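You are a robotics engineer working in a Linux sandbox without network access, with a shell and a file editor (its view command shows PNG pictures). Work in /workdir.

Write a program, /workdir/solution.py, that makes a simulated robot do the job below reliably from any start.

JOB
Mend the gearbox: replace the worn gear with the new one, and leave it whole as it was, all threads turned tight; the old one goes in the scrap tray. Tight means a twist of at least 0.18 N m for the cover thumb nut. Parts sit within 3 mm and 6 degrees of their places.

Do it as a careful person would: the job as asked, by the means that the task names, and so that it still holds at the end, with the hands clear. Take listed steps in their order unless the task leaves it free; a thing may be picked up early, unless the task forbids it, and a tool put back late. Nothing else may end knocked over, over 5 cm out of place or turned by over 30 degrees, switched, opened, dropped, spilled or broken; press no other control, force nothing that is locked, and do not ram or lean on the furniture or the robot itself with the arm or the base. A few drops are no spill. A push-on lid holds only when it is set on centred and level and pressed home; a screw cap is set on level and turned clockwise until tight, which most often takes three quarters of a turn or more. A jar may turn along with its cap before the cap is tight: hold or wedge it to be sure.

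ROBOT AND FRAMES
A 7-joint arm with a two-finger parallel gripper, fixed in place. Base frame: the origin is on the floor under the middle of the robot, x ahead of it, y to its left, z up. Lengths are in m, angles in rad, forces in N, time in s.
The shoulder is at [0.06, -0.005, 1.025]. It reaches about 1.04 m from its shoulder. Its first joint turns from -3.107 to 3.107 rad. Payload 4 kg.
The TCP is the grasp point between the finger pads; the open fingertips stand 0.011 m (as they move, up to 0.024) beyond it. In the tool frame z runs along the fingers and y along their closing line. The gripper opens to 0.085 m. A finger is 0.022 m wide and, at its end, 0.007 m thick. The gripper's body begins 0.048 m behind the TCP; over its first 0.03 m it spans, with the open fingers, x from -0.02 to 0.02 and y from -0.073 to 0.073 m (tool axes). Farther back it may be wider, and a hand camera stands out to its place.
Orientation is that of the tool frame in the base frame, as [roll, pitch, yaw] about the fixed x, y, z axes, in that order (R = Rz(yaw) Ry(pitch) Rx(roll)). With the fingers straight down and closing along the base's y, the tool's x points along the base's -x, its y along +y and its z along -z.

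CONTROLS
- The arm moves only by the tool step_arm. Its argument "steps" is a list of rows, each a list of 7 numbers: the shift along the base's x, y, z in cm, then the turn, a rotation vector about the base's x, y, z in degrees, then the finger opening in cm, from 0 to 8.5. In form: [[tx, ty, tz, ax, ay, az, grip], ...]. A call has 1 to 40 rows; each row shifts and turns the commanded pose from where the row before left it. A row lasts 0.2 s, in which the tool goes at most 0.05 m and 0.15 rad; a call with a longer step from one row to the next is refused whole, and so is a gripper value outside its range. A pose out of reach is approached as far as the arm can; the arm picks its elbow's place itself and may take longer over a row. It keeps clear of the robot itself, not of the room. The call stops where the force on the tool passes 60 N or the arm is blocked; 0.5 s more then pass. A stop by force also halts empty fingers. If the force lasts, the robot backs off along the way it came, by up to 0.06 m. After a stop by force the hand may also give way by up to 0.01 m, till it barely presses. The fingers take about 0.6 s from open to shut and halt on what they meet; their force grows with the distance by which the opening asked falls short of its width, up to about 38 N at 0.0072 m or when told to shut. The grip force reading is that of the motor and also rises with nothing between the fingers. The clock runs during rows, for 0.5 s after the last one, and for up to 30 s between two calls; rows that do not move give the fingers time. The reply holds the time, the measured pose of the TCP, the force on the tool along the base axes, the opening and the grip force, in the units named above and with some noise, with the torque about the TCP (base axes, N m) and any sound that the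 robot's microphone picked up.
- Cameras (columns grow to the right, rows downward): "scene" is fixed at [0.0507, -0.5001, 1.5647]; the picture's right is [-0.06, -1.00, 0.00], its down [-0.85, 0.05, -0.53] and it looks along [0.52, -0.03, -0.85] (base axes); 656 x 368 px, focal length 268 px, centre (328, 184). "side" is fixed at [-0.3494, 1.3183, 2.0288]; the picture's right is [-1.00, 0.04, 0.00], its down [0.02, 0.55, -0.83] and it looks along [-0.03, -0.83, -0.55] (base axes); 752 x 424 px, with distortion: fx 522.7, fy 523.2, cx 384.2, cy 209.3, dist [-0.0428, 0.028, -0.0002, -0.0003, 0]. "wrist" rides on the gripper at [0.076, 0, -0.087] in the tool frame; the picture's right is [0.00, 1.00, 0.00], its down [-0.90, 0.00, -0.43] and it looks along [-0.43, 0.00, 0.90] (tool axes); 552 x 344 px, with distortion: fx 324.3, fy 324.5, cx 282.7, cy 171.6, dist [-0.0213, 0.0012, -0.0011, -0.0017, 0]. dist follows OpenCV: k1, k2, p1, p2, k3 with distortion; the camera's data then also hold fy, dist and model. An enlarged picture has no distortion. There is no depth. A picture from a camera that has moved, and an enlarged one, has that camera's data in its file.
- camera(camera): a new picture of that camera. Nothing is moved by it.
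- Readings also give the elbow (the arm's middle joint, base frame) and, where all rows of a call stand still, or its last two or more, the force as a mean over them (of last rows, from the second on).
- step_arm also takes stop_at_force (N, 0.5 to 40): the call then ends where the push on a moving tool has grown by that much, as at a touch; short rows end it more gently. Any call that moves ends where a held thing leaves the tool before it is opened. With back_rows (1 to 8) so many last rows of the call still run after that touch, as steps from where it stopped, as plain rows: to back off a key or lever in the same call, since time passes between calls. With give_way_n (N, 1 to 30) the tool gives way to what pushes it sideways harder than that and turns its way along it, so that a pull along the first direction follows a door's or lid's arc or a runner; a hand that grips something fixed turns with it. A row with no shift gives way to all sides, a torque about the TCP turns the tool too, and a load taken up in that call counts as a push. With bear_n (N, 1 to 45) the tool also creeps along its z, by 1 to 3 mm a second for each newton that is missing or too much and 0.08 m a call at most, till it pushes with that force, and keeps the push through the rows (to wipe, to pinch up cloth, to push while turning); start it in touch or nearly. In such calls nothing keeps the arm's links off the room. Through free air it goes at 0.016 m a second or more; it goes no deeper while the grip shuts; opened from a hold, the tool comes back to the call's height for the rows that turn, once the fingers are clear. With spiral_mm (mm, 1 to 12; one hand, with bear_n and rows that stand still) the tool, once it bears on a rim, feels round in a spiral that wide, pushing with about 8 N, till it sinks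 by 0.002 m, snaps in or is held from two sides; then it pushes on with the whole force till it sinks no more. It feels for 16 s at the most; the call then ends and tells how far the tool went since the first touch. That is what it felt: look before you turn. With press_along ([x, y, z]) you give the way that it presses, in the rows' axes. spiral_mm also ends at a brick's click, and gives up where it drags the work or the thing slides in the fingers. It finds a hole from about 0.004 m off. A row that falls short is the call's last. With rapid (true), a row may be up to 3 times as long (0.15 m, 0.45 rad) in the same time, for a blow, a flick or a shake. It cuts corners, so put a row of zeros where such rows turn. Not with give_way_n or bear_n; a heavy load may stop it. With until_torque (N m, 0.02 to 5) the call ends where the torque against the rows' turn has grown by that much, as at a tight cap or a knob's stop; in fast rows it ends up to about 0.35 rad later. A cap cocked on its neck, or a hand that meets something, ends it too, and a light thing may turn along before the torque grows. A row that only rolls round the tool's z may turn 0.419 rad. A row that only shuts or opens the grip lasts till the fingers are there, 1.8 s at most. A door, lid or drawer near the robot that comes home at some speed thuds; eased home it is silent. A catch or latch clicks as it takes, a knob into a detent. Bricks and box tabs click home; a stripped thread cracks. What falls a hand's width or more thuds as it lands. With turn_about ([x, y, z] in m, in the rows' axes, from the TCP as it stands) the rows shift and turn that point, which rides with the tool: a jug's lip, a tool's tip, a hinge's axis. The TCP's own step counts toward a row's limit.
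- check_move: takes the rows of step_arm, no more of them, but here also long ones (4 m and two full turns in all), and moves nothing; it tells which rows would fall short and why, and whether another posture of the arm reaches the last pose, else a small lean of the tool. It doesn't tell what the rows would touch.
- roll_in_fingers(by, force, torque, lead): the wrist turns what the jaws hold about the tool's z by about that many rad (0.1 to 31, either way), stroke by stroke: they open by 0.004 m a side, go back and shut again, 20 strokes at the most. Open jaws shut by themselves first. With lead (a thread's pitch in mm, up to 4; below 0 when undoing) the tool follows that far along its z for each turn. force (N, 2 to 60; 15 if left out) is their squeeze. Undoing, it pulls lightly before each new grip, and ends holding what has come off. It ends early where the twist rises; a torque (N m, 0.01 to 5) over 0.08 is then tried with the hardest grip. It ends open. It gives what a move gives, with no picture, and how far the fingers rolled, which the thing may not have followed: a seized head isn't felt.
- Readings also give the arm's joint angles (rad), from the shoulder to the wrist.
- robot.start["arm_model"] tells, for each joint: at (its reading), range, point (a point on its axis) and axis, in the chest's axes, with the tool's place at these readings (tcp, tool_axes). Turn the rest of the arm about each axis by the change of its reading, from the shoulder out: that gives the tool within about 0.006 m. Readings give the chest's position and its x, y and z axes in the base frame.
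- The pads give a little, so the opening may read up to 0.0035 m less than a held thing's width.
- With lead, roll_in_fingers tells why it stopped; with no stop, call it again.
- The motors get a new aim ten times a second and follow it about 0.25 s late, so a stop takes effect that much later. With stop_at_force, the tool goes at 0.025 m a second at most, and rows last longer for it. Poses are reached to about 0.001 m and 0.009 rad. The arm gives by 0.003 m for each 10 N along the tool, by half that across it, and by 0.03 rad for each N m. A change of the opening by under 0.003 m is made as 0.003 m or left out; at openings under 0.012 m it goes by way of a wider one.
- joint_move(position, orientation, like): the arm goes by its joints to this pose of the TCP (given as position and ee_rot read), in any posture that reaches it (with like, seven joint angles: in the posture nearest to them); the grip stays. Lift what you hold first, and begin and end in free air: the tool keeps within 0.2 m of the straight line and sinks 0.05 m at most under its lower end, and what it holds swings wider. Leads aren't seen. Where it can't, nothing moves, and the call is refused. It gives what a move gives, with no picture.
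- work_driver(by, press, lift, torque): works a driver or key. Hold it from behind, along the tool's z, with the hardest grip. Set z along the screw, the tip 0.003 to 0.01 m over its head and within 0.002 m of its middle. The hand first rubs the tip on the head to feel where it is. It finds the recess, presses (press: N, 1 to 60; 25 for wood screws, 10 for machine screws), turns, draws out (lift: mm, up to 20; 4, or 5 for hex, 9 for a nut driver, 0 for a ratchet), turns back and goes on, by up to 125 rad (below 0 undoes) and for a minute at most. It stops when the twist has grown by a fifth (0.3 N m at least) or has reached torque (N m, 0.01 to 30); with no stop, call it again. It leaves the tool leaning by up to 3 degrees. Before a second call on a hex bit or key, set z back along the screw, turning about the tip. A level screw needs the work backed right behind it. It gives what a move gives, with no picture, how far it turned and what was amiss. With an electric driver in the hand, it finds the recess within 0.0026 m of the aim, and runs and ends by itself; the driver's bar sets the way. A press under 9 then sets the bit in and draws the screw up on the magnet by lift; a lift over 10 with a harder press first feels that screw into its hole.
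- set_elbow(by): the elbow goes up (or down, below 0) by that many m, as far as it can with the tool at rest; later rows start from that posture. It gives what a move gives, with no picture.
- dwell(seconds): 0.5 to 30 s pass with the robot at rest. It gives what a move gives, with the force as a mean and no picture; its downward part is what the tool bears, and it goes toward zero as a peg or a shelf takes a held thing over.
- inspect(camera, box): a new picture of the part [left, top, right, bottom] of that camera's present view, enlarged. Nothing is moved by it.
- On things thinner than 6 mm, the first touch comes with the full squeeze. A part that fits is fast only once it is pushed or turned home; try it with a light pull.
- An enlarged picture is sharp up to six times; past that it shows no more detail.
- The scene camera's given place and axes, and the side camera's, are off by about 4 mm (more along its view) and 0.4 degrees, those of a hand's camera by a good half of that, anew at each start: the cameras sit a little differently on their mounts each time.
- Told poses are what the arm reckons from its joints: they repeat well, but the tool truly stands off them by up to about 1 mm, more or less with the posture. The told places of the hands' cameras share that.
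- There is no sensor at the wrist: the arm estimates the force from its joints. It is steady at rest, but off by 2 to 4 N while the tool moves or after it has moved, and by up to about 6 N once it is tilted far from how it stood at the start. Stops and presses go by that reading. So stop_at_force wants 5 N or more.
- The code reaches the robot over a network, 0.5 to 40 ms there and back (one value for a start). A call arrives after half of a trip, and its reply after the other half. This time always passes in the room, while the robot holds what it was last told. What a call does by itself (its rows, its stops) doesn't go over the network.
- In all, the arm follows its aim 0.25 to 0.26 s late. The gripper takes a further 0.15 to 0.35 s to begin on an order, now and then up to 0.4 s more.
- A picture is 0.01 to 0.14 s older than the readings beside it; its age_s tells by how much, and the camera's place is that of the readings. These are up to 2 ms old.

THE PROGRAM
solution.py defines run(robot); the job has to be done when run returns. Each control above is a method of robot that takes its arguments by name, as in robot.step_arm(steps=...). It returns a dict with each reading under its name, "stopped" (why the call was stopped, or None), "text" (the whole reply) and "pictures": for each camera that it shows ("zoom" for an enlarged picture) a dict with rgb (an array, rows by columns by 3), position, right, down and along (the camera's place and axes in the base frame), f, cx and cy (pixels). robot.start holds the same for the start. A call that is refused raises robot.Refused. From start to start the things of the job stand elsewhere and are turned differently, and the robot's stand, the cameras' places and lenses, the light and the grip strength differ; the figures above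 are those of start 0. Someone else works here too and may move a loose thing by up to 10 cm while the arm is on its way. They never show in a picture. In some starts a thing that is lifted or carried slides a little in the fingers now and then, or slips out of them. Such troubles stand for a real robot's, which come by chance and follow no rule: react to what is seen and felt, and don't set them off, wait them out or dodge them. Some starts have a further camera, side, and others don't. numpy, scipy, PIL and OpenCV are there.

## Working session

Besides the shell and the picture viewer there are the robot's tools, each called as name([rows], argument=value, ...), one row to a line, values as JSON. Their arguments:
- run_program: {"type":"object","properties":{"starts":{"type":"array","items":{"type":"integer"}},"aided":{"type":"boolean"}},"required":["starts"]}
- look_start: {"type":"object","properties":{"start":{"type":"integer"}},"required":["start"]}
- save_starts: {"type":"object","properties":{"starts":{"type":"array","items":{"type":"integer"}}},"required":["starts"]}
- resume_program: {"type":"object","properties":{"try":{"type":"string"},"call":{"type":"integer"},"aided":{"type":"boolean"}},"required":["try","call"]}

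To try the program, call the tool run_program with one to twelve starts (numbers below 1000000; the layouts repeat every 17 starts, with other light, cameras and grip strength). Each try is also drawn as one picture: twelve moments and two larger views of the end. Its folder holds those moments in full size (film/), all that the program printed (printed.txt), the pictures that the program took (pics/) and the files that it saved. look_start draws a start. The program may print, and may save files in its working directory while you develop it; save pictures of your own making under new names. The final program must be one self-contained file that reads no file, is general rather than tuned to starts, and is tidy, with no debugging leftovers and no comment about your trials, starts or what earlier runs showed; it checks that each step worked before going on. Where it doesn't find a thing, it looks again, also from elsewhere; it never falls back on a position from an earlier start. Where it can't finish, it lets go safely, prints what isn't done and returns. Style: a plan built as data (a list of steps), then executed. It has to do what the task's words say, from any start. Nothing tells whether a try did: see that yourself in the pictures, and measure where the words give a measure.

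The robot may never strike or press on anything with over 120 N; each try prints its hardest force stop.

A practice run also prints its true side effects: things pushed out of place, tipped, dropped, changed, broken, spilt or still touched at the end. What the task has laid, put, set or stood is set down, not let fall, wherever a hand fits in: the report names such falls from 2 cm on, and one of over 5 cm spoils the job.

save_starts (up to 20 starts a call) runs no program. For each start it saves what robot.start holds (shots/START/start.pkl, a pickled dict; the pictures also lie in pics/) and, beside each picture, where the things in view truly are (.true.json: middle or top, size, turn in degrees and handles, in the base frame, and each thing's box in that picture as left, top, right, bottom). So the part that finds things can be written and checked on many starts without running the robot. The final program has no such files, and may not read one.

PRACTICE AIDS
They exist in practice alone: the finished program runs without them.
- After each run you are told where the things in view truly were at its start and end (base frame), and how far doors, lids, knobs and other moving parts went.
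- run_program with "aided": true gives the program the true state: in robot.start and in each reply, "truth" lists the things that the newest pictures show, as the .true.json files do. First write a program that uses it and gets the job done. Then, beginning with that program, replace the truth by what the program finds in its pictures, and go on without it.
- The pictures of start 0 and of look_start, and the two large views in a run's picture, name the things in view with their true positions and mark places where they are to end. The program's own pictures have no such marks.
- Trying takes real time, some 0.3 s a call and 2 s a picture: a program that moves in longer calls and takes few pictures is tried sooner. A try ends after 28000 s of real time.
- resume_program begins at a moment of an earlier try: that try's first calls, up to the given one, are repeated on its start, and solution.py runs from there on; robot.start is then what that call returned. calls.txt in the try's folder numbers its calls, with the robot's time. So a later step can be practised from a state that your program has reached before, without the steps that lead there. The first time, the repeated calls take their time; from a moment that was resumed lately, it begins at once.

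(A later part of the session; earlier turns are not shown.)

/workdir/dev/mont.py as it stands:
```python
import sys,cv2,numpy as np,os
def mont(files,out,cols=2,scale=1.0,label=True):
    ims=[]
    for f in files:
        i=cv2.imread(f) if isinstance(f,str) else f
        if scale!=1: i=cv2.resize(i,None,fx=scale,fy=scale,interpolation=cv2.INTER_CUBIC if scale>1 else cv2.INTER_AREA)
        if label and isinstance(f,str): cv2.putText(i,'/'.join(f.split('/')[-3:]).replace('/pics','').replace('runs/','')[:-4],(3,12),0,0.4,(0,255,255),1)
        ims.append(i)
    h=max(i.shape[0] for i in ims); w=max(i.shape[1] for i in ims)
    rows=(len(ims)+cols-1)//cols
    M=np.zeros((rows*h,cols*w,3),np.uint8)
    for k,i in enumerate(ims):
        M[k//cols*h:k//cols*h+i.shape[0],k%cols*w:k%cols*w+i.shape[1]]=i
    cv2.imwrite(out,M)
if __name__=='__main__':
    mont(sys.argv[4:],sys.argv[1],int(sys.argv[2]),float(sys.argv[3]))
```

View /workdir/view/a.png

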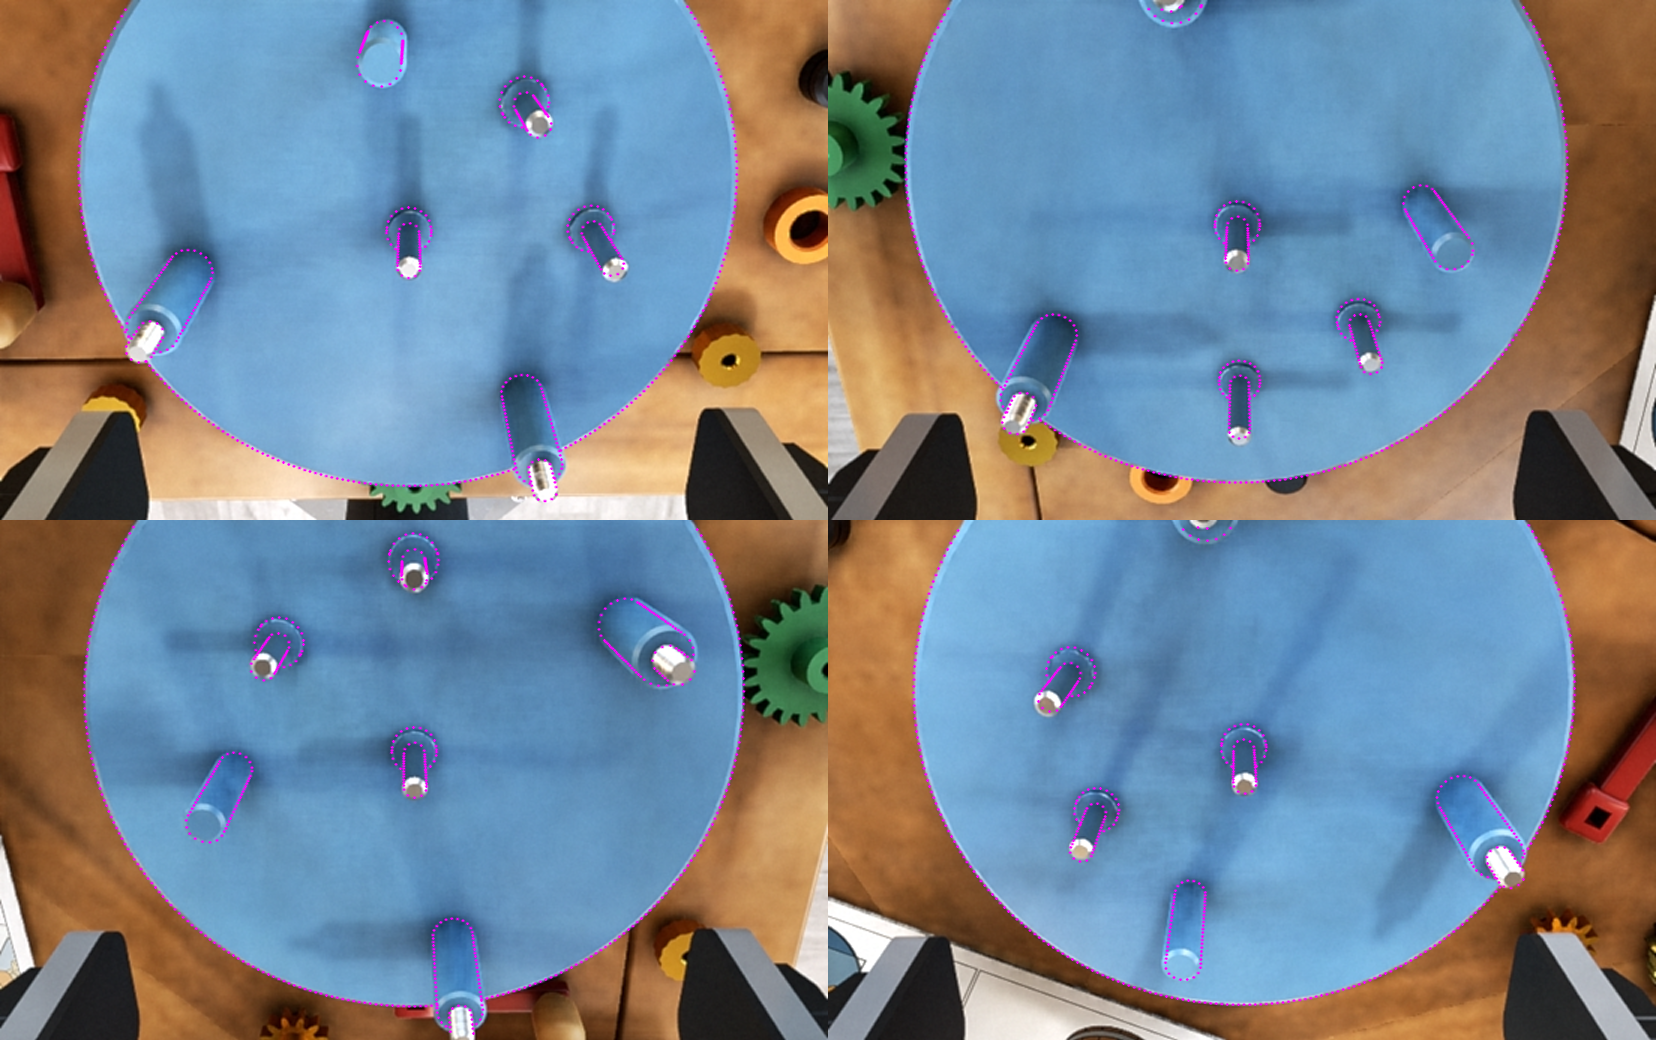

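```bash
cd /workdir; ls; ls dev src runs; cat src/a_head.py src/b_solids.py src/d_vision.py
```

```text
dev
pics
runs
shots
solution.py
src
start0
view
dev:
base.py
fit.py
geo1.py
geo2.py
lib.py
mont.py
p_churn.json
topview.py

runs:
002_start0
003_start0
004_start0
005_start0
006_start0
007_start0
008_start0
009_start0
010_start0
011_start0
012_start0
013_start0
014_start0
015_start0
016_start0
017_start0
018_start0
019_start1
019_start14
019_start2
019_start3
019_start5
019_start8

src:
a_head.py
b_solids.py
d_vision.py
"""Mend the churn gearbox: strip it, swap the worn gear for the new one and build it up again.

Every part is found by fitting its shape to the edges in the hand camera's pictures.
Lengths are in mm and angles in degrees, except where the robot is called.
"""
import math
from dataclasses import dataclass, field

import cv2
import numpy as np
from scipy.spatial import ConvexHull
from scipy.spatial.transform import Rotation


class Trouble(Exception):
    """A step did not work out."""


# ---------------------------------------------------------------- poses (4 x 4 matrices)

UP = np.array([0.0, 0.0, 1.0])
inv = np.linalg.inv


def pose(at=(0, 0, 0), turn=(0, 0, 0)):
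    """A pose from a position and a rotation vector."""
    T = np.eye(4)
    T[:3, :3] = Rotation.from_rotvec(np.array(turn, float), degrees=True).as_matrix()
    T[:3, 3] = at
    return T


def shift(x=0.0, y=0.0, z=0.0):
    return pose((x, y, z))


def spin(angle):
    return pose(turn=(0, 0, angle))


def upright(at, yaw):
    return pose(at, (0, 0, yaw))


def apply(T, points):
    return np.asarray(points, float) @ T[:3, :3].T + T[:3, 3]


def about(point, turn):
    """The motion that turns space about a point."""
    return pose(point, turn) @ pose(-np.asarray(point, float))


def turn_of(T):
    return Rotation.from_matrix(T[:3, :3]).as_rotvec(degrees=True)


def bearing(vector):
    return math.degrees(math.atan2(vector[1], vector[0]))


def heading(angle):
    return np.array([math.cos(math.radians(angle)), math.sin(math.radians(angle)), 0.0])


def yaw_of(T):
    return bearing(T[:3, 0])


def tilt_of(T):
    return math.degrees(math.acos(np.clip(T[2, 2], -1, 1)))


def wrap(angle, period=360.0):
    return (angle + period / 2) % period - period / 2


def norm(vector):
    return float(np.linalg.norm(vector))


def grid(*axes):
    """Every combination of the given values, one per row."""
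    return np.stack(np.meshgrid(*axes, indexing='ij'), -1).reshape(-1, len(axes))


# ---------------------------------------------------------------- shapes

class Solid:
    """A convex piece of a part. Its outline and its rims (closed lines) show as edges."""

    def __init__(self, corners, rims=(), outline=True, clear=False):
        self.corners = np.asarray(corners, float)
        self.rims = [np.asarray(rim, float) for rim in rims]
        self.outline, self.clear = outline, clear
        self.planes = np.unique(ConvexHull(self.corners).equations.round(5), axis=0)

    def hides(self, points, eye, margin):
        """Which points the solid, grown by the margin, hides from the eye."""
        outside = points @ self.planes[:, :3].T + self.planes[:, 3] - margin
        closing = (eye - points) @ self.planes[:, :3].T
        with np.errstate(divide='ignore', invalid='ignore'):
            crossing = -outside / closing
        enter = np.where(closing < 0, crossing, 0).max(1)
        leave = np.where(closing >= 0, crossing, 1).min(1)
        return np.maximum(enter, 0) < np.minimum(leave, 1)


def ring(radius, z, at=(0, 0), count=48):
    angle = np.arange(count) * 2 * np.pi / count
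    return np.c_[at[0] + radius * np.cos(angle), at[1] + radius * np.sin(angle), np.full(count, z)]


def lathe(profile, rims=(), at=(0, 0), count=48, **options):
    """A round solid from (radius, height) pairs."""
    return Solid(np.vstack([ring(r, z, at, count) for r, z in profile]),
                 [ring(r, z, at, count) for r, z in rims], **options)


def block(low, high, rounding=0.0, rims=(), **options):
    """A box with rounded edges."""
    corners = grid(*zip(np.add(low, rounding), np.subtract(high, rounding)))
    if rounding:
        ball = grid(*[(-1, -0.45, 0, 0.45, 1)] * 3)
        ball = ball[np.abs(ball).max(1) == 1]
        ball *= rounding / np.linalg.norm(ball, axis=1, keepdims=True)
        corners = (corners[:, None] + ball).reshape(-1, 3)
    return Solid(corners, rims, **options)


def rectangle(low, high, z):
    return [(low[0], low[1], z), (high[0], low[1], z), (high[0], high[1], z), (low[0], high[1], z)]


def wheel(teeth, flank, foot, top, phase=0.0):
    """A toothed wheel; flank lists (radius, share of the pitch from the tooth's middle) from tip to root."""
    tooth = [(r, -share) for r, share in flank[::-1]] + list(flank)
    rim = np.array([r * heading(phase + (k + share) * 360 / teeth) for k in range(teeth) for r, share in tooth])
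    return Solid(np.vstack([rim + foot * UP, rim + top * UP]), [rim + top * UP], outline=False)


# ---------------------------------------------------------------- fitting shapes to pictures

class View:
    """A picture with its camera's pose and lens."""

    def __init__(self, picture, camera):
        rgb = picture['rgb']
        self.camera, self.f = camera, float(picture['f'])
        self.centre = np.array([picture['cx'], picture['cy']], float) - 0.5
        if np.any(picture.get('dist', 0)):
            lens = np.array([[self.f, 0, self.centre[0]], [0, picture.get('fy', self.f), self.centre[1]], [0, 0, 1]])
            even = lens.copy()
            even[1, 1] = self.f
            maps = cv2.initUndistortRectifyMap(lens, np.asarray(picture['dist'], float), None, even,
                                               rgb.shape[1::-1], cv2.CV_32FC1)
            rgb = cv2.remap(rgb, *maps, cv2.INTER_LINEAR, borderMode=cv2.BORDER_REPLICATE)
        self.rgb, self.size = rgb, np.array(rgb.shape[1::-1])
        self.tone = cv2.GaussianBlur(np.log(rgb.astype(np.float32) + 25), (0, 0), 0.9)
        self.hand = []

    def pixels(self, points):
        """Where points of the camera's own frame show."""
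        return self.centre + self.f * points[..., :2] / np.maximum(points[..., 2:], 1.0)

    def project(self, points):
        return self.pixels(apply(inv(self.camera), points))

    def shows(self, pixels, border=3):
        return ((pixels >= border) & (pixels < self.size - 1 - border)).all(-1)

    def read(self, image, pixels):
        pixels = np.asarray(pixels, np.float32)
        return cv2.remap(image, pixels[..., 0], pixels[..., 1], cv2.INTER_LINEAR, borderMode=cv2.BORDER_REPLICATE)

    def hidden(self, points, bodies, margin=0.8):
        """Which points of the base frame lie behind the hand or behind one of the (shape, pose) bodies."""
        hidden = np.zeros(len(points), bool)
        for shape, place in [*self.hand, *bodies]:
            back = inv(place)
            local, eye = apply(back, points), apply(back, self.camera[:3, 3])
            for solid in shape:
                if not solid.clear:
                    hidden |= solid.hides(local, eye, margin)
        return hidden


def trace(line, step):
    """Evenly spaced points along a closed line, with its direction at each."""
    sides = np.roll(line, -1, 0) - line
    lengths = np.linalg.norm(sides, axis=1)
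    ends = np.cumsum(lengths)
    along = np.arange(step / 2, ends[-1], step)
    k = np.searchsorted(ends, along)
    directions = sides[k] / lengths[k, None]
    return line[k] + directions * (along - ends[k] + lengths[k])[:, None], directions


def edges(view, shape, place, others=(), spacing=4.0):
    """The points on a shape's edges that a view should show (in the shape's frame), and the edges' normals there."""
    seen = inv(view.camera) @ place
    lines = [rim for solid in shape for rim in solid.rims]
    for solid in shape:
        if solid.outline:
            flat = view.pixels(apply(seen, solid.corners)).astype(np.float32)
            lines.append(solid.corners[cv2.convexHull(flat, returnPoints=False)[:, 0]])
    step = spacing * max(seen[2, 3], 50) / view.f
    points, directions = (np.vstack(column) for column in zip(*(trace(line, step) for line in lines)))
    keep = view.shows(view.pixels(apply(seen, points)))
    points, directions = points[keep], directions[keep]
    keep = ~view.hidden(apply(place, points), others)
    eye = inv(seen)[:3, 3]
    for solid in shape:
        if not solid.clear:
            keep &= ~solid.hides(points, eye, -0.15)
    points, directions = points[keep], directions[keep]
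    along = view.pixels(apply(seen, points + 0.1 * directions)) - view.pixels(apply(seen, points))
    along /= np.linalg.norm(along, axis=1, keepdims=True) + 1e-9
    return points, along[:, ::-1] * (1, -1)


def nearest_edges(view, pixels, normals, reach):
    """For each pixel the distance along its normal to the likeliest edge, and that edge's strength (0 to 1)."""
    offsets = np.arange(-math.ceil(2 * reach) - 2, math.ceil(2 * reach) + 2.1, 0.5)
    line = pixels[:, None] + offsets[:, None] * normals[:, None]
    aside = 1.2 * (normals[:, ::-1] * (1, -1))[:, None]
    tones = sum(view.read(view.tone, line + side * aside) for side in (-1, 0, 1)) / 3
    slope = np.linalg.norm(tones[:, 2:] - tones[:, :-2], axis=2)
    before, here, after = slope[:, :-2], slope[:, 1:-1], slope[:, 2:]
    offsets = offsets[2:-2] + 0.25 * np.clip((after - before) / (2 * here - before - after + 1e-9), -1, 1)
    strength = np.where((here >= before) & (here > after), here ** 2 / (here ** 2 + EDGE_CONTRAST ** 2), 0)
    best = (strength * np.exp(-0.5 * (offsets / reach) ** 2)).argmax(1)
    rows = np.arange(len(pixels))
    return offsets[rows, best], strength[rows, best]


EDGE_CONTRAST = 0.04


def refine(sightings, start, spread, reaches=(4, 3, 2, 1.5, 1, 1)):
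    """Adjust the numbers x until the shapes lie on the edges.

    sightings(x) lists (view, shape, pose, bodies in the way); spread tells how far each number may be
    off its start. Gives x and the share of the shapes' edges that the pictures bear out.
    """
    x, start, spread = np.array(start, float), np.array(start, float), np.array(spread, float)
    match, samples = 0.0, []

    def pixels(x):
        return np.vstack([view.project(apply(place, points))
                          for (view, _, place, _), (points, _) in zip(sightings(x), samples)])

    for turn, reach in enumerate(reaches):
        if turn % 3 == 0:
            samples = [edges(*sighting) for sighting in sightings(x)]
        normals = np.vstack([normals for _, normals in samples])
        if len(normals) < 12:
            return x, 0.0
        found = [nearest_edges(view, view.project(apply(place, points)), normals_here, reach)
                 for (view, _, place, _), (points, normals_here) in zip(sightings(x), samples) if len(points)]
        gap, strength = (np.concatenate(column) for column in zip(*found))
        now = pixels(x)
        slopes = np.stack([((pixels(x + 0.01 * unit) - now) * normals).sum(1) / 0.01 for unit in np.eye(len(x))], 1)
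        change = np.zeros(len(x))
        for _ in range(4):
            weight = 0.2 * strength / (1 + ((gap - slopes @ change) / (0.6 * reach)) ** 2) ** 2
            change = np.linalg.solve(slopes.T @ (slopes * weight[:, None]) + np.diag(spread ** -2),
                                     slopes.T @ (weight * gap) + (start - x) / spread ** 2)
        x = x + change
        match = float(np.mean(strength * np.exp(-0.5 * ((gap - slopes @ change) / 1.2) ** 2)))
    return x, match
```

```bash
cd /workdir; cat dev/base.py dev/lib.py dev/geo1.py dev/fit.py dev/geo2.py; cat dev/p_churn.json
```

```text
import math, json, pickle
import numpy as np, cv2
from scipy.spatial.transform import Rotation as Rot
R0 = np.diag([-1.0, 1.0, -1.0])
def Rz(a): return Rot.from_euler('z', a, degrees=True).as_matrix()
def tool(yaw, pitch=0.0):
    return Rz(yaw) @ Rot.from_euler('y', pitch, degrees=True).as_matrix() @ R0
class Arm:
    def __init__(s, robot):
        s.r = robot; s.last = robot.start; s.sync(); s.g = min(8.5, s.last['opening']*100)
    def sync(s):
        s.p = np.array(s.last['position']); s.R = Rot.from_euler('xyz', s.last['ee_rot']).as_matrix()
    def rows(s, p=None, R=None, g=None, v=0.04, w=0.14):
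        p = s.p if p is None else np.array(p, float); R = s.R if R is None else R
        if g is not None: s.g = g
        d = p - s.p; rv = Rot.from_matrix(R @ s.R.T).as_rotvec()
        n = max(1, math.ceil(np.linalg.norm(d)/v), math.ceil(np.linalg.norm(rv)/w))
        p0, R0_, out = s.p, s.R, []
        for k in range(1, n + 1):
            t = np.round((p0 + d*k/n - s.p)*100, 2)
            q = np.round(Rot.from_matrix(Rot.from_rotvec(rv*k/n).as_matrix() @ R0_ @ s.R.T).as_rotvec(degrees=True), 1)
            s.p = s.p + t/100; s.R = Rot.from_rotvec(q, degrees=True).as_matrix() @ s.R
            out.append([*map(float, t), *map(float, q), float(s.g)])
        return out
    def go(s, p=None, R=None, g=None, v=0.04, w=0.14, still=0, **kw):
        rows = s.rows(p, R, g, v, w) + [[0,0,0,0,0,0,float(s.g)]]*still
        for i in range(0, len(rows), 40):
            s.last = s.r.step_arm(steps=rows[i:i+40], **kw)
            if s.last['stopped']:
                s.sync(); break
        return s.last
def thing(rep, name):
    t = rep['truth']
    t = t['things'] if isinstance(t, dict) else t
    return [x for x in t if x['name'] == name]
def save(name, pic):
    cv2.imwrite(name + '.png', pic['rgb'][..., ::-1])
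    json.dump({k: (v.tolist() if hasattr(v, 'tolist') else v) for k, v in pic.items() if k != 'rgb'}, open(name + '.json', 'w'))
def proj(pic, P):
    d = np.array(P) - pic['position']
    return np.array([pic['cx'] + pic['f']*(d@pic['right'])/(d@pic['along']), pic['cy'] + pic['f']*(d@pic['down'])/(d@pic['along'])])
def pose(r): return np.array(r['position']), Rot.from_euler('xyz', r['ee_rot']).as_matrix()
def err(a):
    p, R = pose(a.last)
    return np.round((p - a.p)*1000, 2), np.round(Rot.from_matrix(R @ a.R.T).as_rotvec(degrees=True), 2)
CAMP = np.array([0.076, 0, -0.087]); CAMR = np.array([[0,1,0],[-0.9022,0,-0.4312],[-0.4312,0,0.9022]])
def zoom(a, P, half, name=None):
    p, R = pose(a.last)
    q = CAMR @ (R.T @ (np.array(P) - p) - CAMP)
    u, v = 282.7 + 324.3*q[0]/q[2], 171.6 + 324.3*q[1]/q[2]
    h = max(29, 324.3*half/q[2]); w = h*1.6
    box = [int(max(0, u-w)), int(max(0, v-h)), int(min(552, u+w)), int(min(344, v+h))]
    r = a.r.inspect(camera='wrist', box=box)
    pic = dict(r['pictures']['zoom']); pic['tcp'] = p; pic['rot'] = R; pic['opening'] = a.last['opening']
    if 'truth' in r: pic['truth'] = r['truth']
    if name: save(name, pic)
    return r
C0 = np.array([0.45962, -0.47730, 0]); EX, EY = Rz(-135)[:, 0], Rz(-135)[:, 1]
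def L(x, y, z): return C0 + x*EX + y*EY + [0, 0, z]
def loc(p): d = np.array(p) - C0; return np.round(np.array([d@EX, d@EY, d[2]])*1000, 1)
def rep(a, t):
    r = a.last
    print(t, loc(r['position']), *err(a), 'F', r['contact_force'], 'T', r['wrist_torque'], 'o', r['opening'], r['finger_force'], 't', r['clock'], (r['stopped'] or '')[:60], [v for k, v in r.items() if 'sound' in k or 'hear' in k or 'micro' in k])
def tr(r, *names):
    for x in r['truth']:
        if any(n in x['name'] for n in names): print('   truth', x['name'], loc(x.get('centre', x.get('top'))), x['yaw'], x.get('tilt'), x.get('foot_top_z'))
def dz(a, d, **kw): return a.go(a.p + [0, 0, d], **kw)
def putdown(a, x, y, z, g, name, *names, R=None):
    a.go([*a.p[:2], 0.975]); a.go(L(x, y, 0.975), R); a.go(L(x, y, z + 0.01), v=0.025); rep(a, 'over')
    a.go(L(x, y, z - 0.006), v=0.002, stop_at_force=5); rep(a, 'touch')
    a.go(g=g, still=2)
    dz(a, 0.04)
    tr(zoom(a, L(x, y, 0.76), 0.045, name), *names)
    a.go([*a.p[:2], 0.975])
def turn(a, deg, rate=20, lead=1.0, quiet=False, **kw):
    n = max(1, math.ceil(abs(deg)/rate)); p0, R0_ = a.p, a.R
    rows = []
    for k in range(1, n+1): rows += a.rows(p0 + [0, 0, deg*k/n/360*lead/1000], Rz(deg*k/n) @ R0_, w=0.41)
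    r = a.last = a.r.step_arm(steps=rows, **kw)
    if a.last['stopped']: a.sync()
    if not quiet: print('turn', deg, 'yaw', round(math.degrees(r['ee_rot'][2])+180, 1), 'err', err(a)[1][2], 'z', r['position'][2], 'F', r['contact_force'], 'Tz', r['wrist_torque'][2], 'o', r['opening'], (r['stopped'] or '')[:70], [v for k, v in r.items() if 'sound' in k or 'hear' in k or 'micro' in k])
np.set_printoptions(suppress=True)

def probe(a, x, y, ztop, zseat, yaw, tag, force=5):
    a.go([*a.p[:2], ztop + 0.003], v=0.01); a.go(L(x, y, ztop + 0.003), tool(yaw), still=1)
    a.go(L(x, y, zseat - 0.004), v=0.002, stop_at_force=force); rep(a, tag)
def spiral(a, x, y, ztop, yaw, tag, bear=8, mm=3):
    a.go([*a.p[:2], ztop + 0.003], v=0.01); a.go(L(x, y, ztop + 0.002), tool(yaw), still=1); rep(a, tag + ' over')
    a.last = a.r.step_arm(steps=[[0, 0, 0, 0, 0, 0, a.g]]*2, bear_n=bear, spiral_mm=mm); a.sync(); rep(a, tag)
    print('     TEXT', a.last['stopped'], '|', a.last['text'][a.last['text'].find(']]'):][:400])
import sys, json, glob, os
sys.path.insert(0, '/workdir/dev')
from mont import mont
def load_src(*names):
    g = {}
    exec(compile(''.join(open(f'/workdir/src/{n}.py').read() for n in names), 'src', 'exec'), g)
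    return g
import numpy as np, cv2
np.set_printoptions(suppress=True, precision=2, linewidth=160)
def pic(path):
    d = json.load(open(path + '.json')); d['rgb'] = cv2.imread(path + '.png')[..., ::-1].copy(); return d
def told_cam(d):
    T = np.eye(4); T[:3, :3] = np.array([d['right'], d['down'], d['along']]).T
    u, _, vt = np.linalg.svd(T[:3, :3]); T[:3, :3] = u @ vt
    T[:3, 3] = np.array(d['position'])*1000; return T
def told_tool(d):
    T = np.eye(4); T[:3, :3] = d['rot']; T[:3, 3] = np.array(d['tcp'])*1000; return T
def overlay(G, view, items, k=2, crop=None):
    im = cv2.resize(view.rgb[..., ::-1], None, fx=k, fy=k, interpolation=cv2.INTER_CUBIC)
    for shape, place, others in items:
        pts, _ = G['edges'](view, shape, place, others, 3.0)
        for u in (view.project(G['apply'](place, pts)) + 0.5)*k - 0.5:
            cv2.circle(im, (int(round(u[0]*4)), int(round(u[1]*4))), 3, (255, 0, 255), -1, cv2.LINE_AA, 2)
    return im
from lib import *
G = load_src('a_head', 'b_solids', 'd_vision'); globals().update(G)
MOUNT = np.eye(4); MOUNT[:3,:3] = np.array([[0,1,0],[-0.9027,0,-0.4303],[-0.4303,0,0.9027]]).T; MOUNT[:3,3] = (75.7,0,-87)
P = dict(lidr=90, lidz=111.5, lidt=2, lidc=1, ax=-62, ay=-12, bx=34, by=-54, cx=0, cy=52, gx=50.2, gy=0, px=30, py=35, postr=6, postz=148, studz=158, pinz=139, pinr=3, bossr=6, bossz=114)
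def churn(p):
    S = [lathe([(p['lidr'], p['lidz']-p['lidt']-2), (p['lidr'], p['lidz']-p['lidc']), (p['lidr']-p['lidc'], p['lidz'])], count=96)]
    for at in [(p['ax'],p['ay']), (p['bx'],p['by']), (p['cx'],p['cy'])]:
        S.append(lathe([(p['postr'], p['lidz']), (p['postr'], p['postz']-1), (p['postr']-1, p['postz'])], at=at, count=24))
    for at in [(p['ax'],p['ay']), (p['bx'],p['by'])]:
        S.append(lathe([(3, p['postz']), (3, p['studz']-1), (2, p['studz'])], at=at, count=24))
    for at in [(0,0), (p['gx'],p['gy']), (p['px'],p['py'])]:
        S.append(lathe([(p['pinr'], p['bossz']), (p['pinr'], p['pinz']-1), (p['pinr']-1, p['pinz'])], at=at, count=24))
        S.append(lathe([(p['bossr'], p['lidz']), (p['bossr'], p['bossz'])], at=at, count=24))
    return S
if __name__ == '__main__':
    ds = [pic(f'runs/014_start0/bare_{y}') for y in (135, 225, 45, -20)]
    ims = []
    for d in ds:
        v = View(d, told_tool(d) @ MOUNT)
        S = churn(P); T0 = upright((459.6, -476.4, 748), -135)
        f = lambda x: [(v, S, T0 @ upright(x[:3], x[3]), [])]
        x, m = refine(f, [0,0,0,0], [3,3,3,1], (8,6,4,3,2,1.5,1,1)); print(x, m)
        ims.append(overlay(G, v, [(S, f(x)[0][2], [])], 1.6))
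    mont(ims, 'view/a.png', 2)
from lib import *
from scipy.spatial import cKDTree
import copy
def fitdims(G, build, p, free, reaches=(3,2,1.5,1,1), prior=2.0, quiet=False):
    """build(p) -> list of (view, shape, place, others); free: names (dict name->prior sd allowed)"""
    p = dict(p); p0 = dict(p)
    sd = np.array([free[k] if isinstance(free, dict) else prior for k in free]); names = list(free)
    def samples(p, spacing, only=None):
        out = []
        for i, (v, s, T, o) in enumerate(build(p)):
            pts, n = G['edges'](v, s, T, o if spacing > 1 else [], spacing)
            out.append((v, v.project(G['apply'](T, pts)), n))
        return out
    for reach in reaches:
        base = samples(p, 4.0)
        found = [G['nearest_edges'](v, u, n, reach) if len(u) else (np.zeros(0), np.zeros(0)) for v, u, n in base]
        gap, st = (np.concatenate(c) for c in zip(*found))
        J = []
        for k in names:
            q = dict(p); d = 0.15; q[k] += d; col = []
            for (v, u, n), (_, u2, n2) in zip(base, samples(q, 4.0)):
                if not len(u): continue
                if not len(u2): col.append(np.zeros(len(u))); continue
                dist, j = cKDTree(np.c_[u2, 6*n2]).query(np.c_[u, 6*n])
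                col.append(np.where(dist < 4, ((u2[j] - u)*(n + n2[j])/2).sum(1)/d, 0))
            J.append(np.concatenate(col))
        J = np.array(J).T; ch = np.zeros(len(names)); off = np.array([p0[k] - p[k] for k in names])
        for _ in range(5):
            w = 0.2*st/(1 + ((gap - J@ch)/(0.6*reach))**2)**2
            H = J.T@(J*w[:, None]) + np.diag(sd**-2.0)
            ch = np.linalg.solve(H, J.T@(w*gap) + off/sd**2)
        for k, c in zip(names, ch): p[k] += c
    m = float(np.mean(st*np.exp(-0.5*((gap - J@ch)/1.2)**2)))
    if not quiet: print('match %.2f ' % m + ' '.join(f'{k}={p[k]:.2f}±{e:.2f}' for k, e in zip(names, np.sqrt(np.diag(np.linalg.inv(H))))))
    return p
def show(G, items, cols=3, k=1.0, out='view/a.png'):
    views = {}
    for v, s, T, o in items: views.setdefault(id(v.rgb), (v, []))[1].append((s, T, o))
    mont([overlay(G, v, l, k) for v, l in views.values()], out, cols)
def moved(v, cam):
    w = copy.copy(v); w.camera = cam; return w
from fit import *
G = load_src('a_head', 'b_solids', 'd_vision'); globals().update(G)
from geo1 import MOUNT
P = dict(lidr=90, lidz=111.5, lidt=4, lidc=1, ax=-62, ay=-12, bx=34, by=-54, cx=-6, cy=50, cr=5, gx=50, gy=0, px=30, py=35, postr=6, postz=148, studz=158, pinz=139, pinr=3, bossr=6, bossz=114,
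  X=0, Y=0.8, Z=0, W=0, hx=0, hy=0, hz=0, ha=0, hb=0, hc=0)
def churn(p):
    S = [lathe([(p['lidr'], p['lidz']-p['lidt']), (p['lidr'], p['lidz'])], rims=[(p['lidr'] - p['lidc'], p['lidz'])][:0], count=96)]
    for at, r in [((p['ax'],p['ay']), p['postr']), ((p['bx'],p['by']), p['postr']), ((p['cx'],p['cy']), p['cr'])]:
        S.append(lathe([(r, p['lidz']), (r, p['postz']-1), (r-1, p['postz'])], at=at, count=24))
    for at in [(p['ax'],p['ay']), (p['bx'],p['by'])]:
        S.append(lathe([(3, p['postz']), (3, p['studz']-1), (2, p['studz'])], at=at, count=24))
    for at in [(0,0), (p['gx'],p['gy']), (p['px'],p['py'])]:
        S.append(lathe([(p['pinr'], p['bossz']), (p['pinr'], p['pinz']-1), (p['pinr']-1, p['pinz'])], at=at, count=24))
        S.append(lathe([(p['bossr'], p['lidz']), (p['bossr'], p['bossz'])], at=at, count=24))
    return S
def he(p): return MOUNT @ pose((p['hx'], p['hy'], p['hz']), (p['ha'], p['hb'], p['hc']))
if __name__ == '__main__':
    ds = [pic(f'runs/014_start0/bare_{y}') for y in (135, 225, 45, -20)]
    vs = [View(d, np.eye(4)) for d in ds]
    def build(p):
        S = churn(p); T = upright((459.6 + p['X'], -477.3 + p['Y'], 748 + p['Z']), -135 + p['W'])
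        return [(moved(v, told_tool(d) @ he(p)), S, T, []) for v, d in zip(vs, ds)]
    p = fitdims(G, build, P, dict(X=3, Y=3, W=1, hx=3, hy=3, hz=2, ha=.25, hb=.25, hc=.25), (8, 5, 3, 2))
    p = fitdims(G, build, p, dict(X=3, Y=3, hx=3, hy=3, hz=2, ha=.25, hb=.25, hc=.25, lidr=1, lidz=2, ax=2, ay=2, bx=2, by=2, cx=2, cy=2, cr=1, gx=1, px=2, py=2, postr=1, postz=1, studz=1, pinz=2, pinr=1, bossr=1, W=1))
    json.dump(p, open('dev/p_churn.json', 'w'))
    show(G, build(p), 2, 1.5)
{"lidr": 90.00160863945001, "lidz": 110.73185430402613, "lidt": 4, "lidc": 1, "ax": -62.24748322560087, "ay": -11.87697388531014, "bx": 34.0208289748818, "by": -54.05067429502292, "cx": -5.5413989829178485, "cy": 50.109847201531636, "cr": 4.616242374051, "gx": 50.19118656126023, "gy": 0, "px": 29.99139848621463, "py": 34.83643789330456, "postr": 6.181557431546308, "postz": 147.98647830381267, "studz": 158.2657965666177, "pinz": 138.84230982595955, "pinr": 2.829127649829084, "bossr": 6.135802904112019, "bossz": 114, "X": 0.16704217356967888, "Y": 1.184433935044746, "Z": 0, "W": 0.1523493034811601, "hx": -0.6978326071567645, "hy": 0.5044612184795321, "hz": 0.4169392360191781, "ha": -0.2616296938944616, "hb": 0.2996909899007552, "hc": 0.13940389617326085}
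```

View /workdir/start0/pics/000_scene.png

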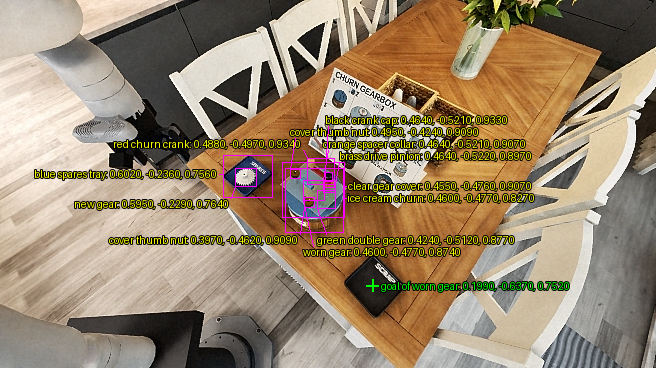

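```bash
cd /workdir; cat dev/mont.py; for d in runs/*; do echo $d: $(ls $d/*.png 2>/dev/null | xargs -n1 basename 2>/dev/null | sed 's/.png//' | tr '\n' ' '); done; cat shots/0/pics/*scene.true.json | head -c 5000
```

```text
import sys,cv2,numpy as np,os
def mont(files,out,cols=2,scale=1.0,label=True):
    ims=[]
    for f in files:
        i=cv2.imread(f) if isinstance(f,str) else f
        if scale!=1: i=cv2.resize(i,None,fx=scale,fy=scale,interpolation=cv2.INTER_CUBIC if scale>1 else cv2.INTER_AREA)
        if label and isinstance(f,str): cv2.putText(i,'/'.join(f.split('/')[-3:]).replace('/pics','').replace('runs/','')[:-4],(3,12),0,0.4,(0,255,255),1)
        ims.append(i)
    h=max(i.shape[0] for i in ims); w=max(i.shape[1] for i in ims)
    rows=(len(ims)+cols-1)//cols
    M=np.zeros((rows*h,cols*w,3),np.uint8)
    for k,i in enumerate(ims):
        M[k//cols*h:k//cols*h+i.shape[0],k%cols*w:k%cols*w+i.shape[1]]=i
    cv2.imwrite(out,M)
if __name__=='__main__':
    mont(sys.argv[4:],sys.argv[1],int(sys.argv[2]),float(sys.argv[3]))
runs/002_start0: film
runs/003_start0: film
runs/004_start0: cal_-45 cal_0 cal_135 cal_180 cal_225 cal_45 cal_90 film
runs/005_start0: cap_before cap_hand cap_table collar_before collar_hand collar_table crank_before crank_hand crank_table film
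runs/006_start0: cap_table collar_table crank_table film nut_before nut_roll0 nut_roll1 nut_roll2 nut_roll3
runs/007_start0: film
runs/008_start0: film
runs/009_start0: film nutA_hand nutA_table nutB_hand nut_table
runs/010_start0: cover_135 cover_225 cover_45 cover_hand cover_table film nutA_hand nutA_table open_-20 open_135 open_225 open_45
runs/011_start0: film pull0 pull2 pull4 pull6 pull8
runs/012_start0: cover_hand cover_table film
runs/013_start0: film pull pull2
runs/014_start0: bare_-20 bare_135 bare_225 bare_45 cover_table film green_before green_hand green_table new_tray open_-20 open_135 open_225 open_45 pinion_before pinion_hand pinion_table worn_before worn_hand worn_table
runs/015_start0: cover_0.001_0 cover_0.002_0 cover_0_0 cover_0_1.5 cover_hand cover_on film green_-5 green_0 green_10 green_15 green_5 green_on new_0.001 new_0.002 new_0.003 new_0 new_hand new_on pinion_0 pinion_10 pinion_15 pinion_5 pinion_on
runs/016_start0: cover_hand cover_in film green_0 green_15 green_on new_-0.001 new_0.003 new_0 new_on pinion_0 pinion_15 pinion_on
runs/017_start0: cover_on film nut_0.0015 nut_0.003 nut_0 nut_hand nut_s0 nut_s1 nut_s2 nut_s3
runs/018_start0: crank_hand crank_on done film
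runs/019_start1: after bear12 bear25 bear40 cap_before far film near_135 near_225 near_45 pull0 pull8
runs/019_start14: after bear12 bear25 bear40 cap_before far film near_135 near_225 near_45 pull0 pull8
runs/019_start2: after bear12 bear25 bear40 cap_before far film near_135 near_225 near_45 pull0 pull8
runs/019_start3: after bear12 bear25 bear40 cap_before far film near_135 near_225 near_45 pull0 pull8
runs/019_start5: after bear12 bear25 bear40 cap_before far film near_135 near_225 near_45 pull0 pull8
runs/019_start8: after bear12 bear25 bear40 cap_before far film near_135 near_225 near_45 pull0 pull8
{"time_s": 0.0, "things": [{"name": "ice cream churn", "centre": [0.46, -0.477, 0.827], "size": [0.18, 0.18, 0.158], "yaw": -135.0, "tilt": 0, "foot_top_z": [0.748, 0.906], "box": [285, 168, 343, 232]}, {"name": "new gear", "centre": [0.595, -0.229, 0.764], "size": [0.074, 0.074, 0.024], "yaw": -134.0, "tilt": 0, "foot_top_z": [0.752, 0.776], "box": [235, 168, 256, 186]}, {"name": "green double gear", "centre": [0.424, -0.512, 0.877], "size": [0.054, 0.054, 0.031], "yaw": -135.0, "tilt": 0, "foot_top_z": [0.862, 0.893], "box": [317, 190, 335, 208]}, {"name": "brass drive pinion", "centre": [0.464, -0.522, 0.897], "size": [0.033, 0.033, 0.07], "yaw": -135.0, "tilt": 2, "foot_top_z": [0.862, 0.932], "box": [323, 184, 335, 192]}, {"name": "clear gear cover", "centre": [0.455, -0.476, 0.907], "size": [0.154, 0.12, 0.023], "yaw": -135.0, "tilt": 0, "foot_top_z": [0.896, 0.919], "box": [282, 162, 344, 217]}, {"name": "orange spacer collar", "centre": [0.464, -0.521, 0.907], "size": [0.03, 0.03, 0.012], "yaw": -135.0, "tilt": 0, "foot_top_z": [0.901, 0.913], "box": [323, 180, 334, 187]}, {"name": "red churn crank", "centre": [0.488, -0.497, 0.934], "size": [0.088, 0.022, 0.043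], "yaw": -135.0, "tilt": 3, "foot_top_z": [0.91, 0.958], "box": [307, 158, 334, 184]}, {"name": "cover thumb nut", "centre": [0.495, -0.424, 0.909], "size": [0.027, 0.027, 0.016], "yaw": -135.0, "tilt": 0, "foot_top_z": [0.901, 0.917], "box": [290, 169, 300, 178]}, {"name": "cover thumb nut", "centre": [0.397, -0.462, 0.909], "size": [0.027, 0.027, 0.016], "yaw": -135.0, "tilt": 0, "foot_top_z": [0.901, 0.917], "box": [304, 197, 314, 207]}, {"name": "black crank cap", "centre": [0.464, -0.521, 0.933], "size": [0.021, 0.021, 0.016], "yaw": -135.0, "tilt": 2, "foot_top_z": [0.924, 0.941], "box": [325, 172, 332, 181]}, {"name": "worn gear", "centre": [0.46, -0.477, 0.874], "size": [0.074, 0.074, 0.024], "yaw": -135.0, "tilt": 0, "foot_top_z": [0.862, 0.886], "box": [303, 180, 324, 200]}, {"name": "icream scrap", "top": [0.199, -0.637, 0.752], "size": [0.124, 0.124], "yaw": -142.0}, {"name": "blue spares tray", "centre": [0.602, -0.236, 0.756], "size": [0.13, 0.13, 0.016], "yaw": -134.0, "tilt": 0, "foot_top_z": [0.748, 0.764], "box": [223, 155, 272, 197]}]}
```

```bash
cd /workdir; python dev/mont.py view/a.png 3 1 runs/019_start1/{far,near_135,cap_before}.png runs/019_start5/{far,near_225,after}.png runs/019_start8/{far,near_45,cap_before}.png; python -c "
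import json
for n in ['far','near_135','cap_before']:
    d=json.load(open('runs/019_start1/'+n+'.json')); print({k:v for k,v in d.items() if k!='truth'})
"
```

```text
{'position': [0.5328, -0.4794, 1.1467], 'right': [-0.7072, -0.707, -0.0026], 'down': [-0.6384, 0.6372, 0.4318], 'along': [-0.3037, 0.3071, -0.902], 'f': 317.2, 'cx': 281.3, 'cy': 172.2, 'age_s': 0.045, 'tcp': [0.4801, -0.4264, 1.0598], 'rot': [[0.7073868543911329, -0.7068257023451716, 0.0011246060967723516], [-0.7068237674554749, -0.7073786252436515, 0.003955035834247609], [-0.0019999986666669333, -0.0035926386760166567, -0.9999915464406072]], 'opening': 0.0853}
{'position': [0.5478, -0.4937, 1.0765], 'right': [-0.7072, -0.7071, -0.0029], 'down': [-0.6384, 0.6368, 0.4324], 'along': [-0.3039, 0.3076, -0.9017], 'f': 317.2, 'cx': 281.3, 'cy': 172.2, 'age_s': 0.039, 'tcp': [0.495, -0.4409, 0.9895], 'rot': [[0.707385085922376, -0.7068282437326614, 0.00041722463283411443], [-0.7068220003944365, -0.7073760858791316, 0.0046618542155410425], [-0.002999995500002025, -0.003592629694411734, -0.9999890464594494]], 'opening': 0.0853}
{'position': [0.4453, -0.5383, 1.0766], 'right': [-0.7084, 0.7058, -0.0044], 'down': [0.6352, 0.6403, 0.432], 'along': [0.3077, 0.3033, -0.9019], 'f': 698.3, 'cx': 275.7, 'cy': 148.2, 'age_s': 0.043, 'tcp': [0.5001, -0.4858, 0.99], 'rot': [[-0.7062559947343798, -0.7079361904707502, 0.005368437716196486], [-0.7079452450487143, 0.7062672605494247, 0.0002944298326590122], [-0.003999989333341865, -0.0035926171201774147, -0.9999855464893281]], 'opening': 0.0405}
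```

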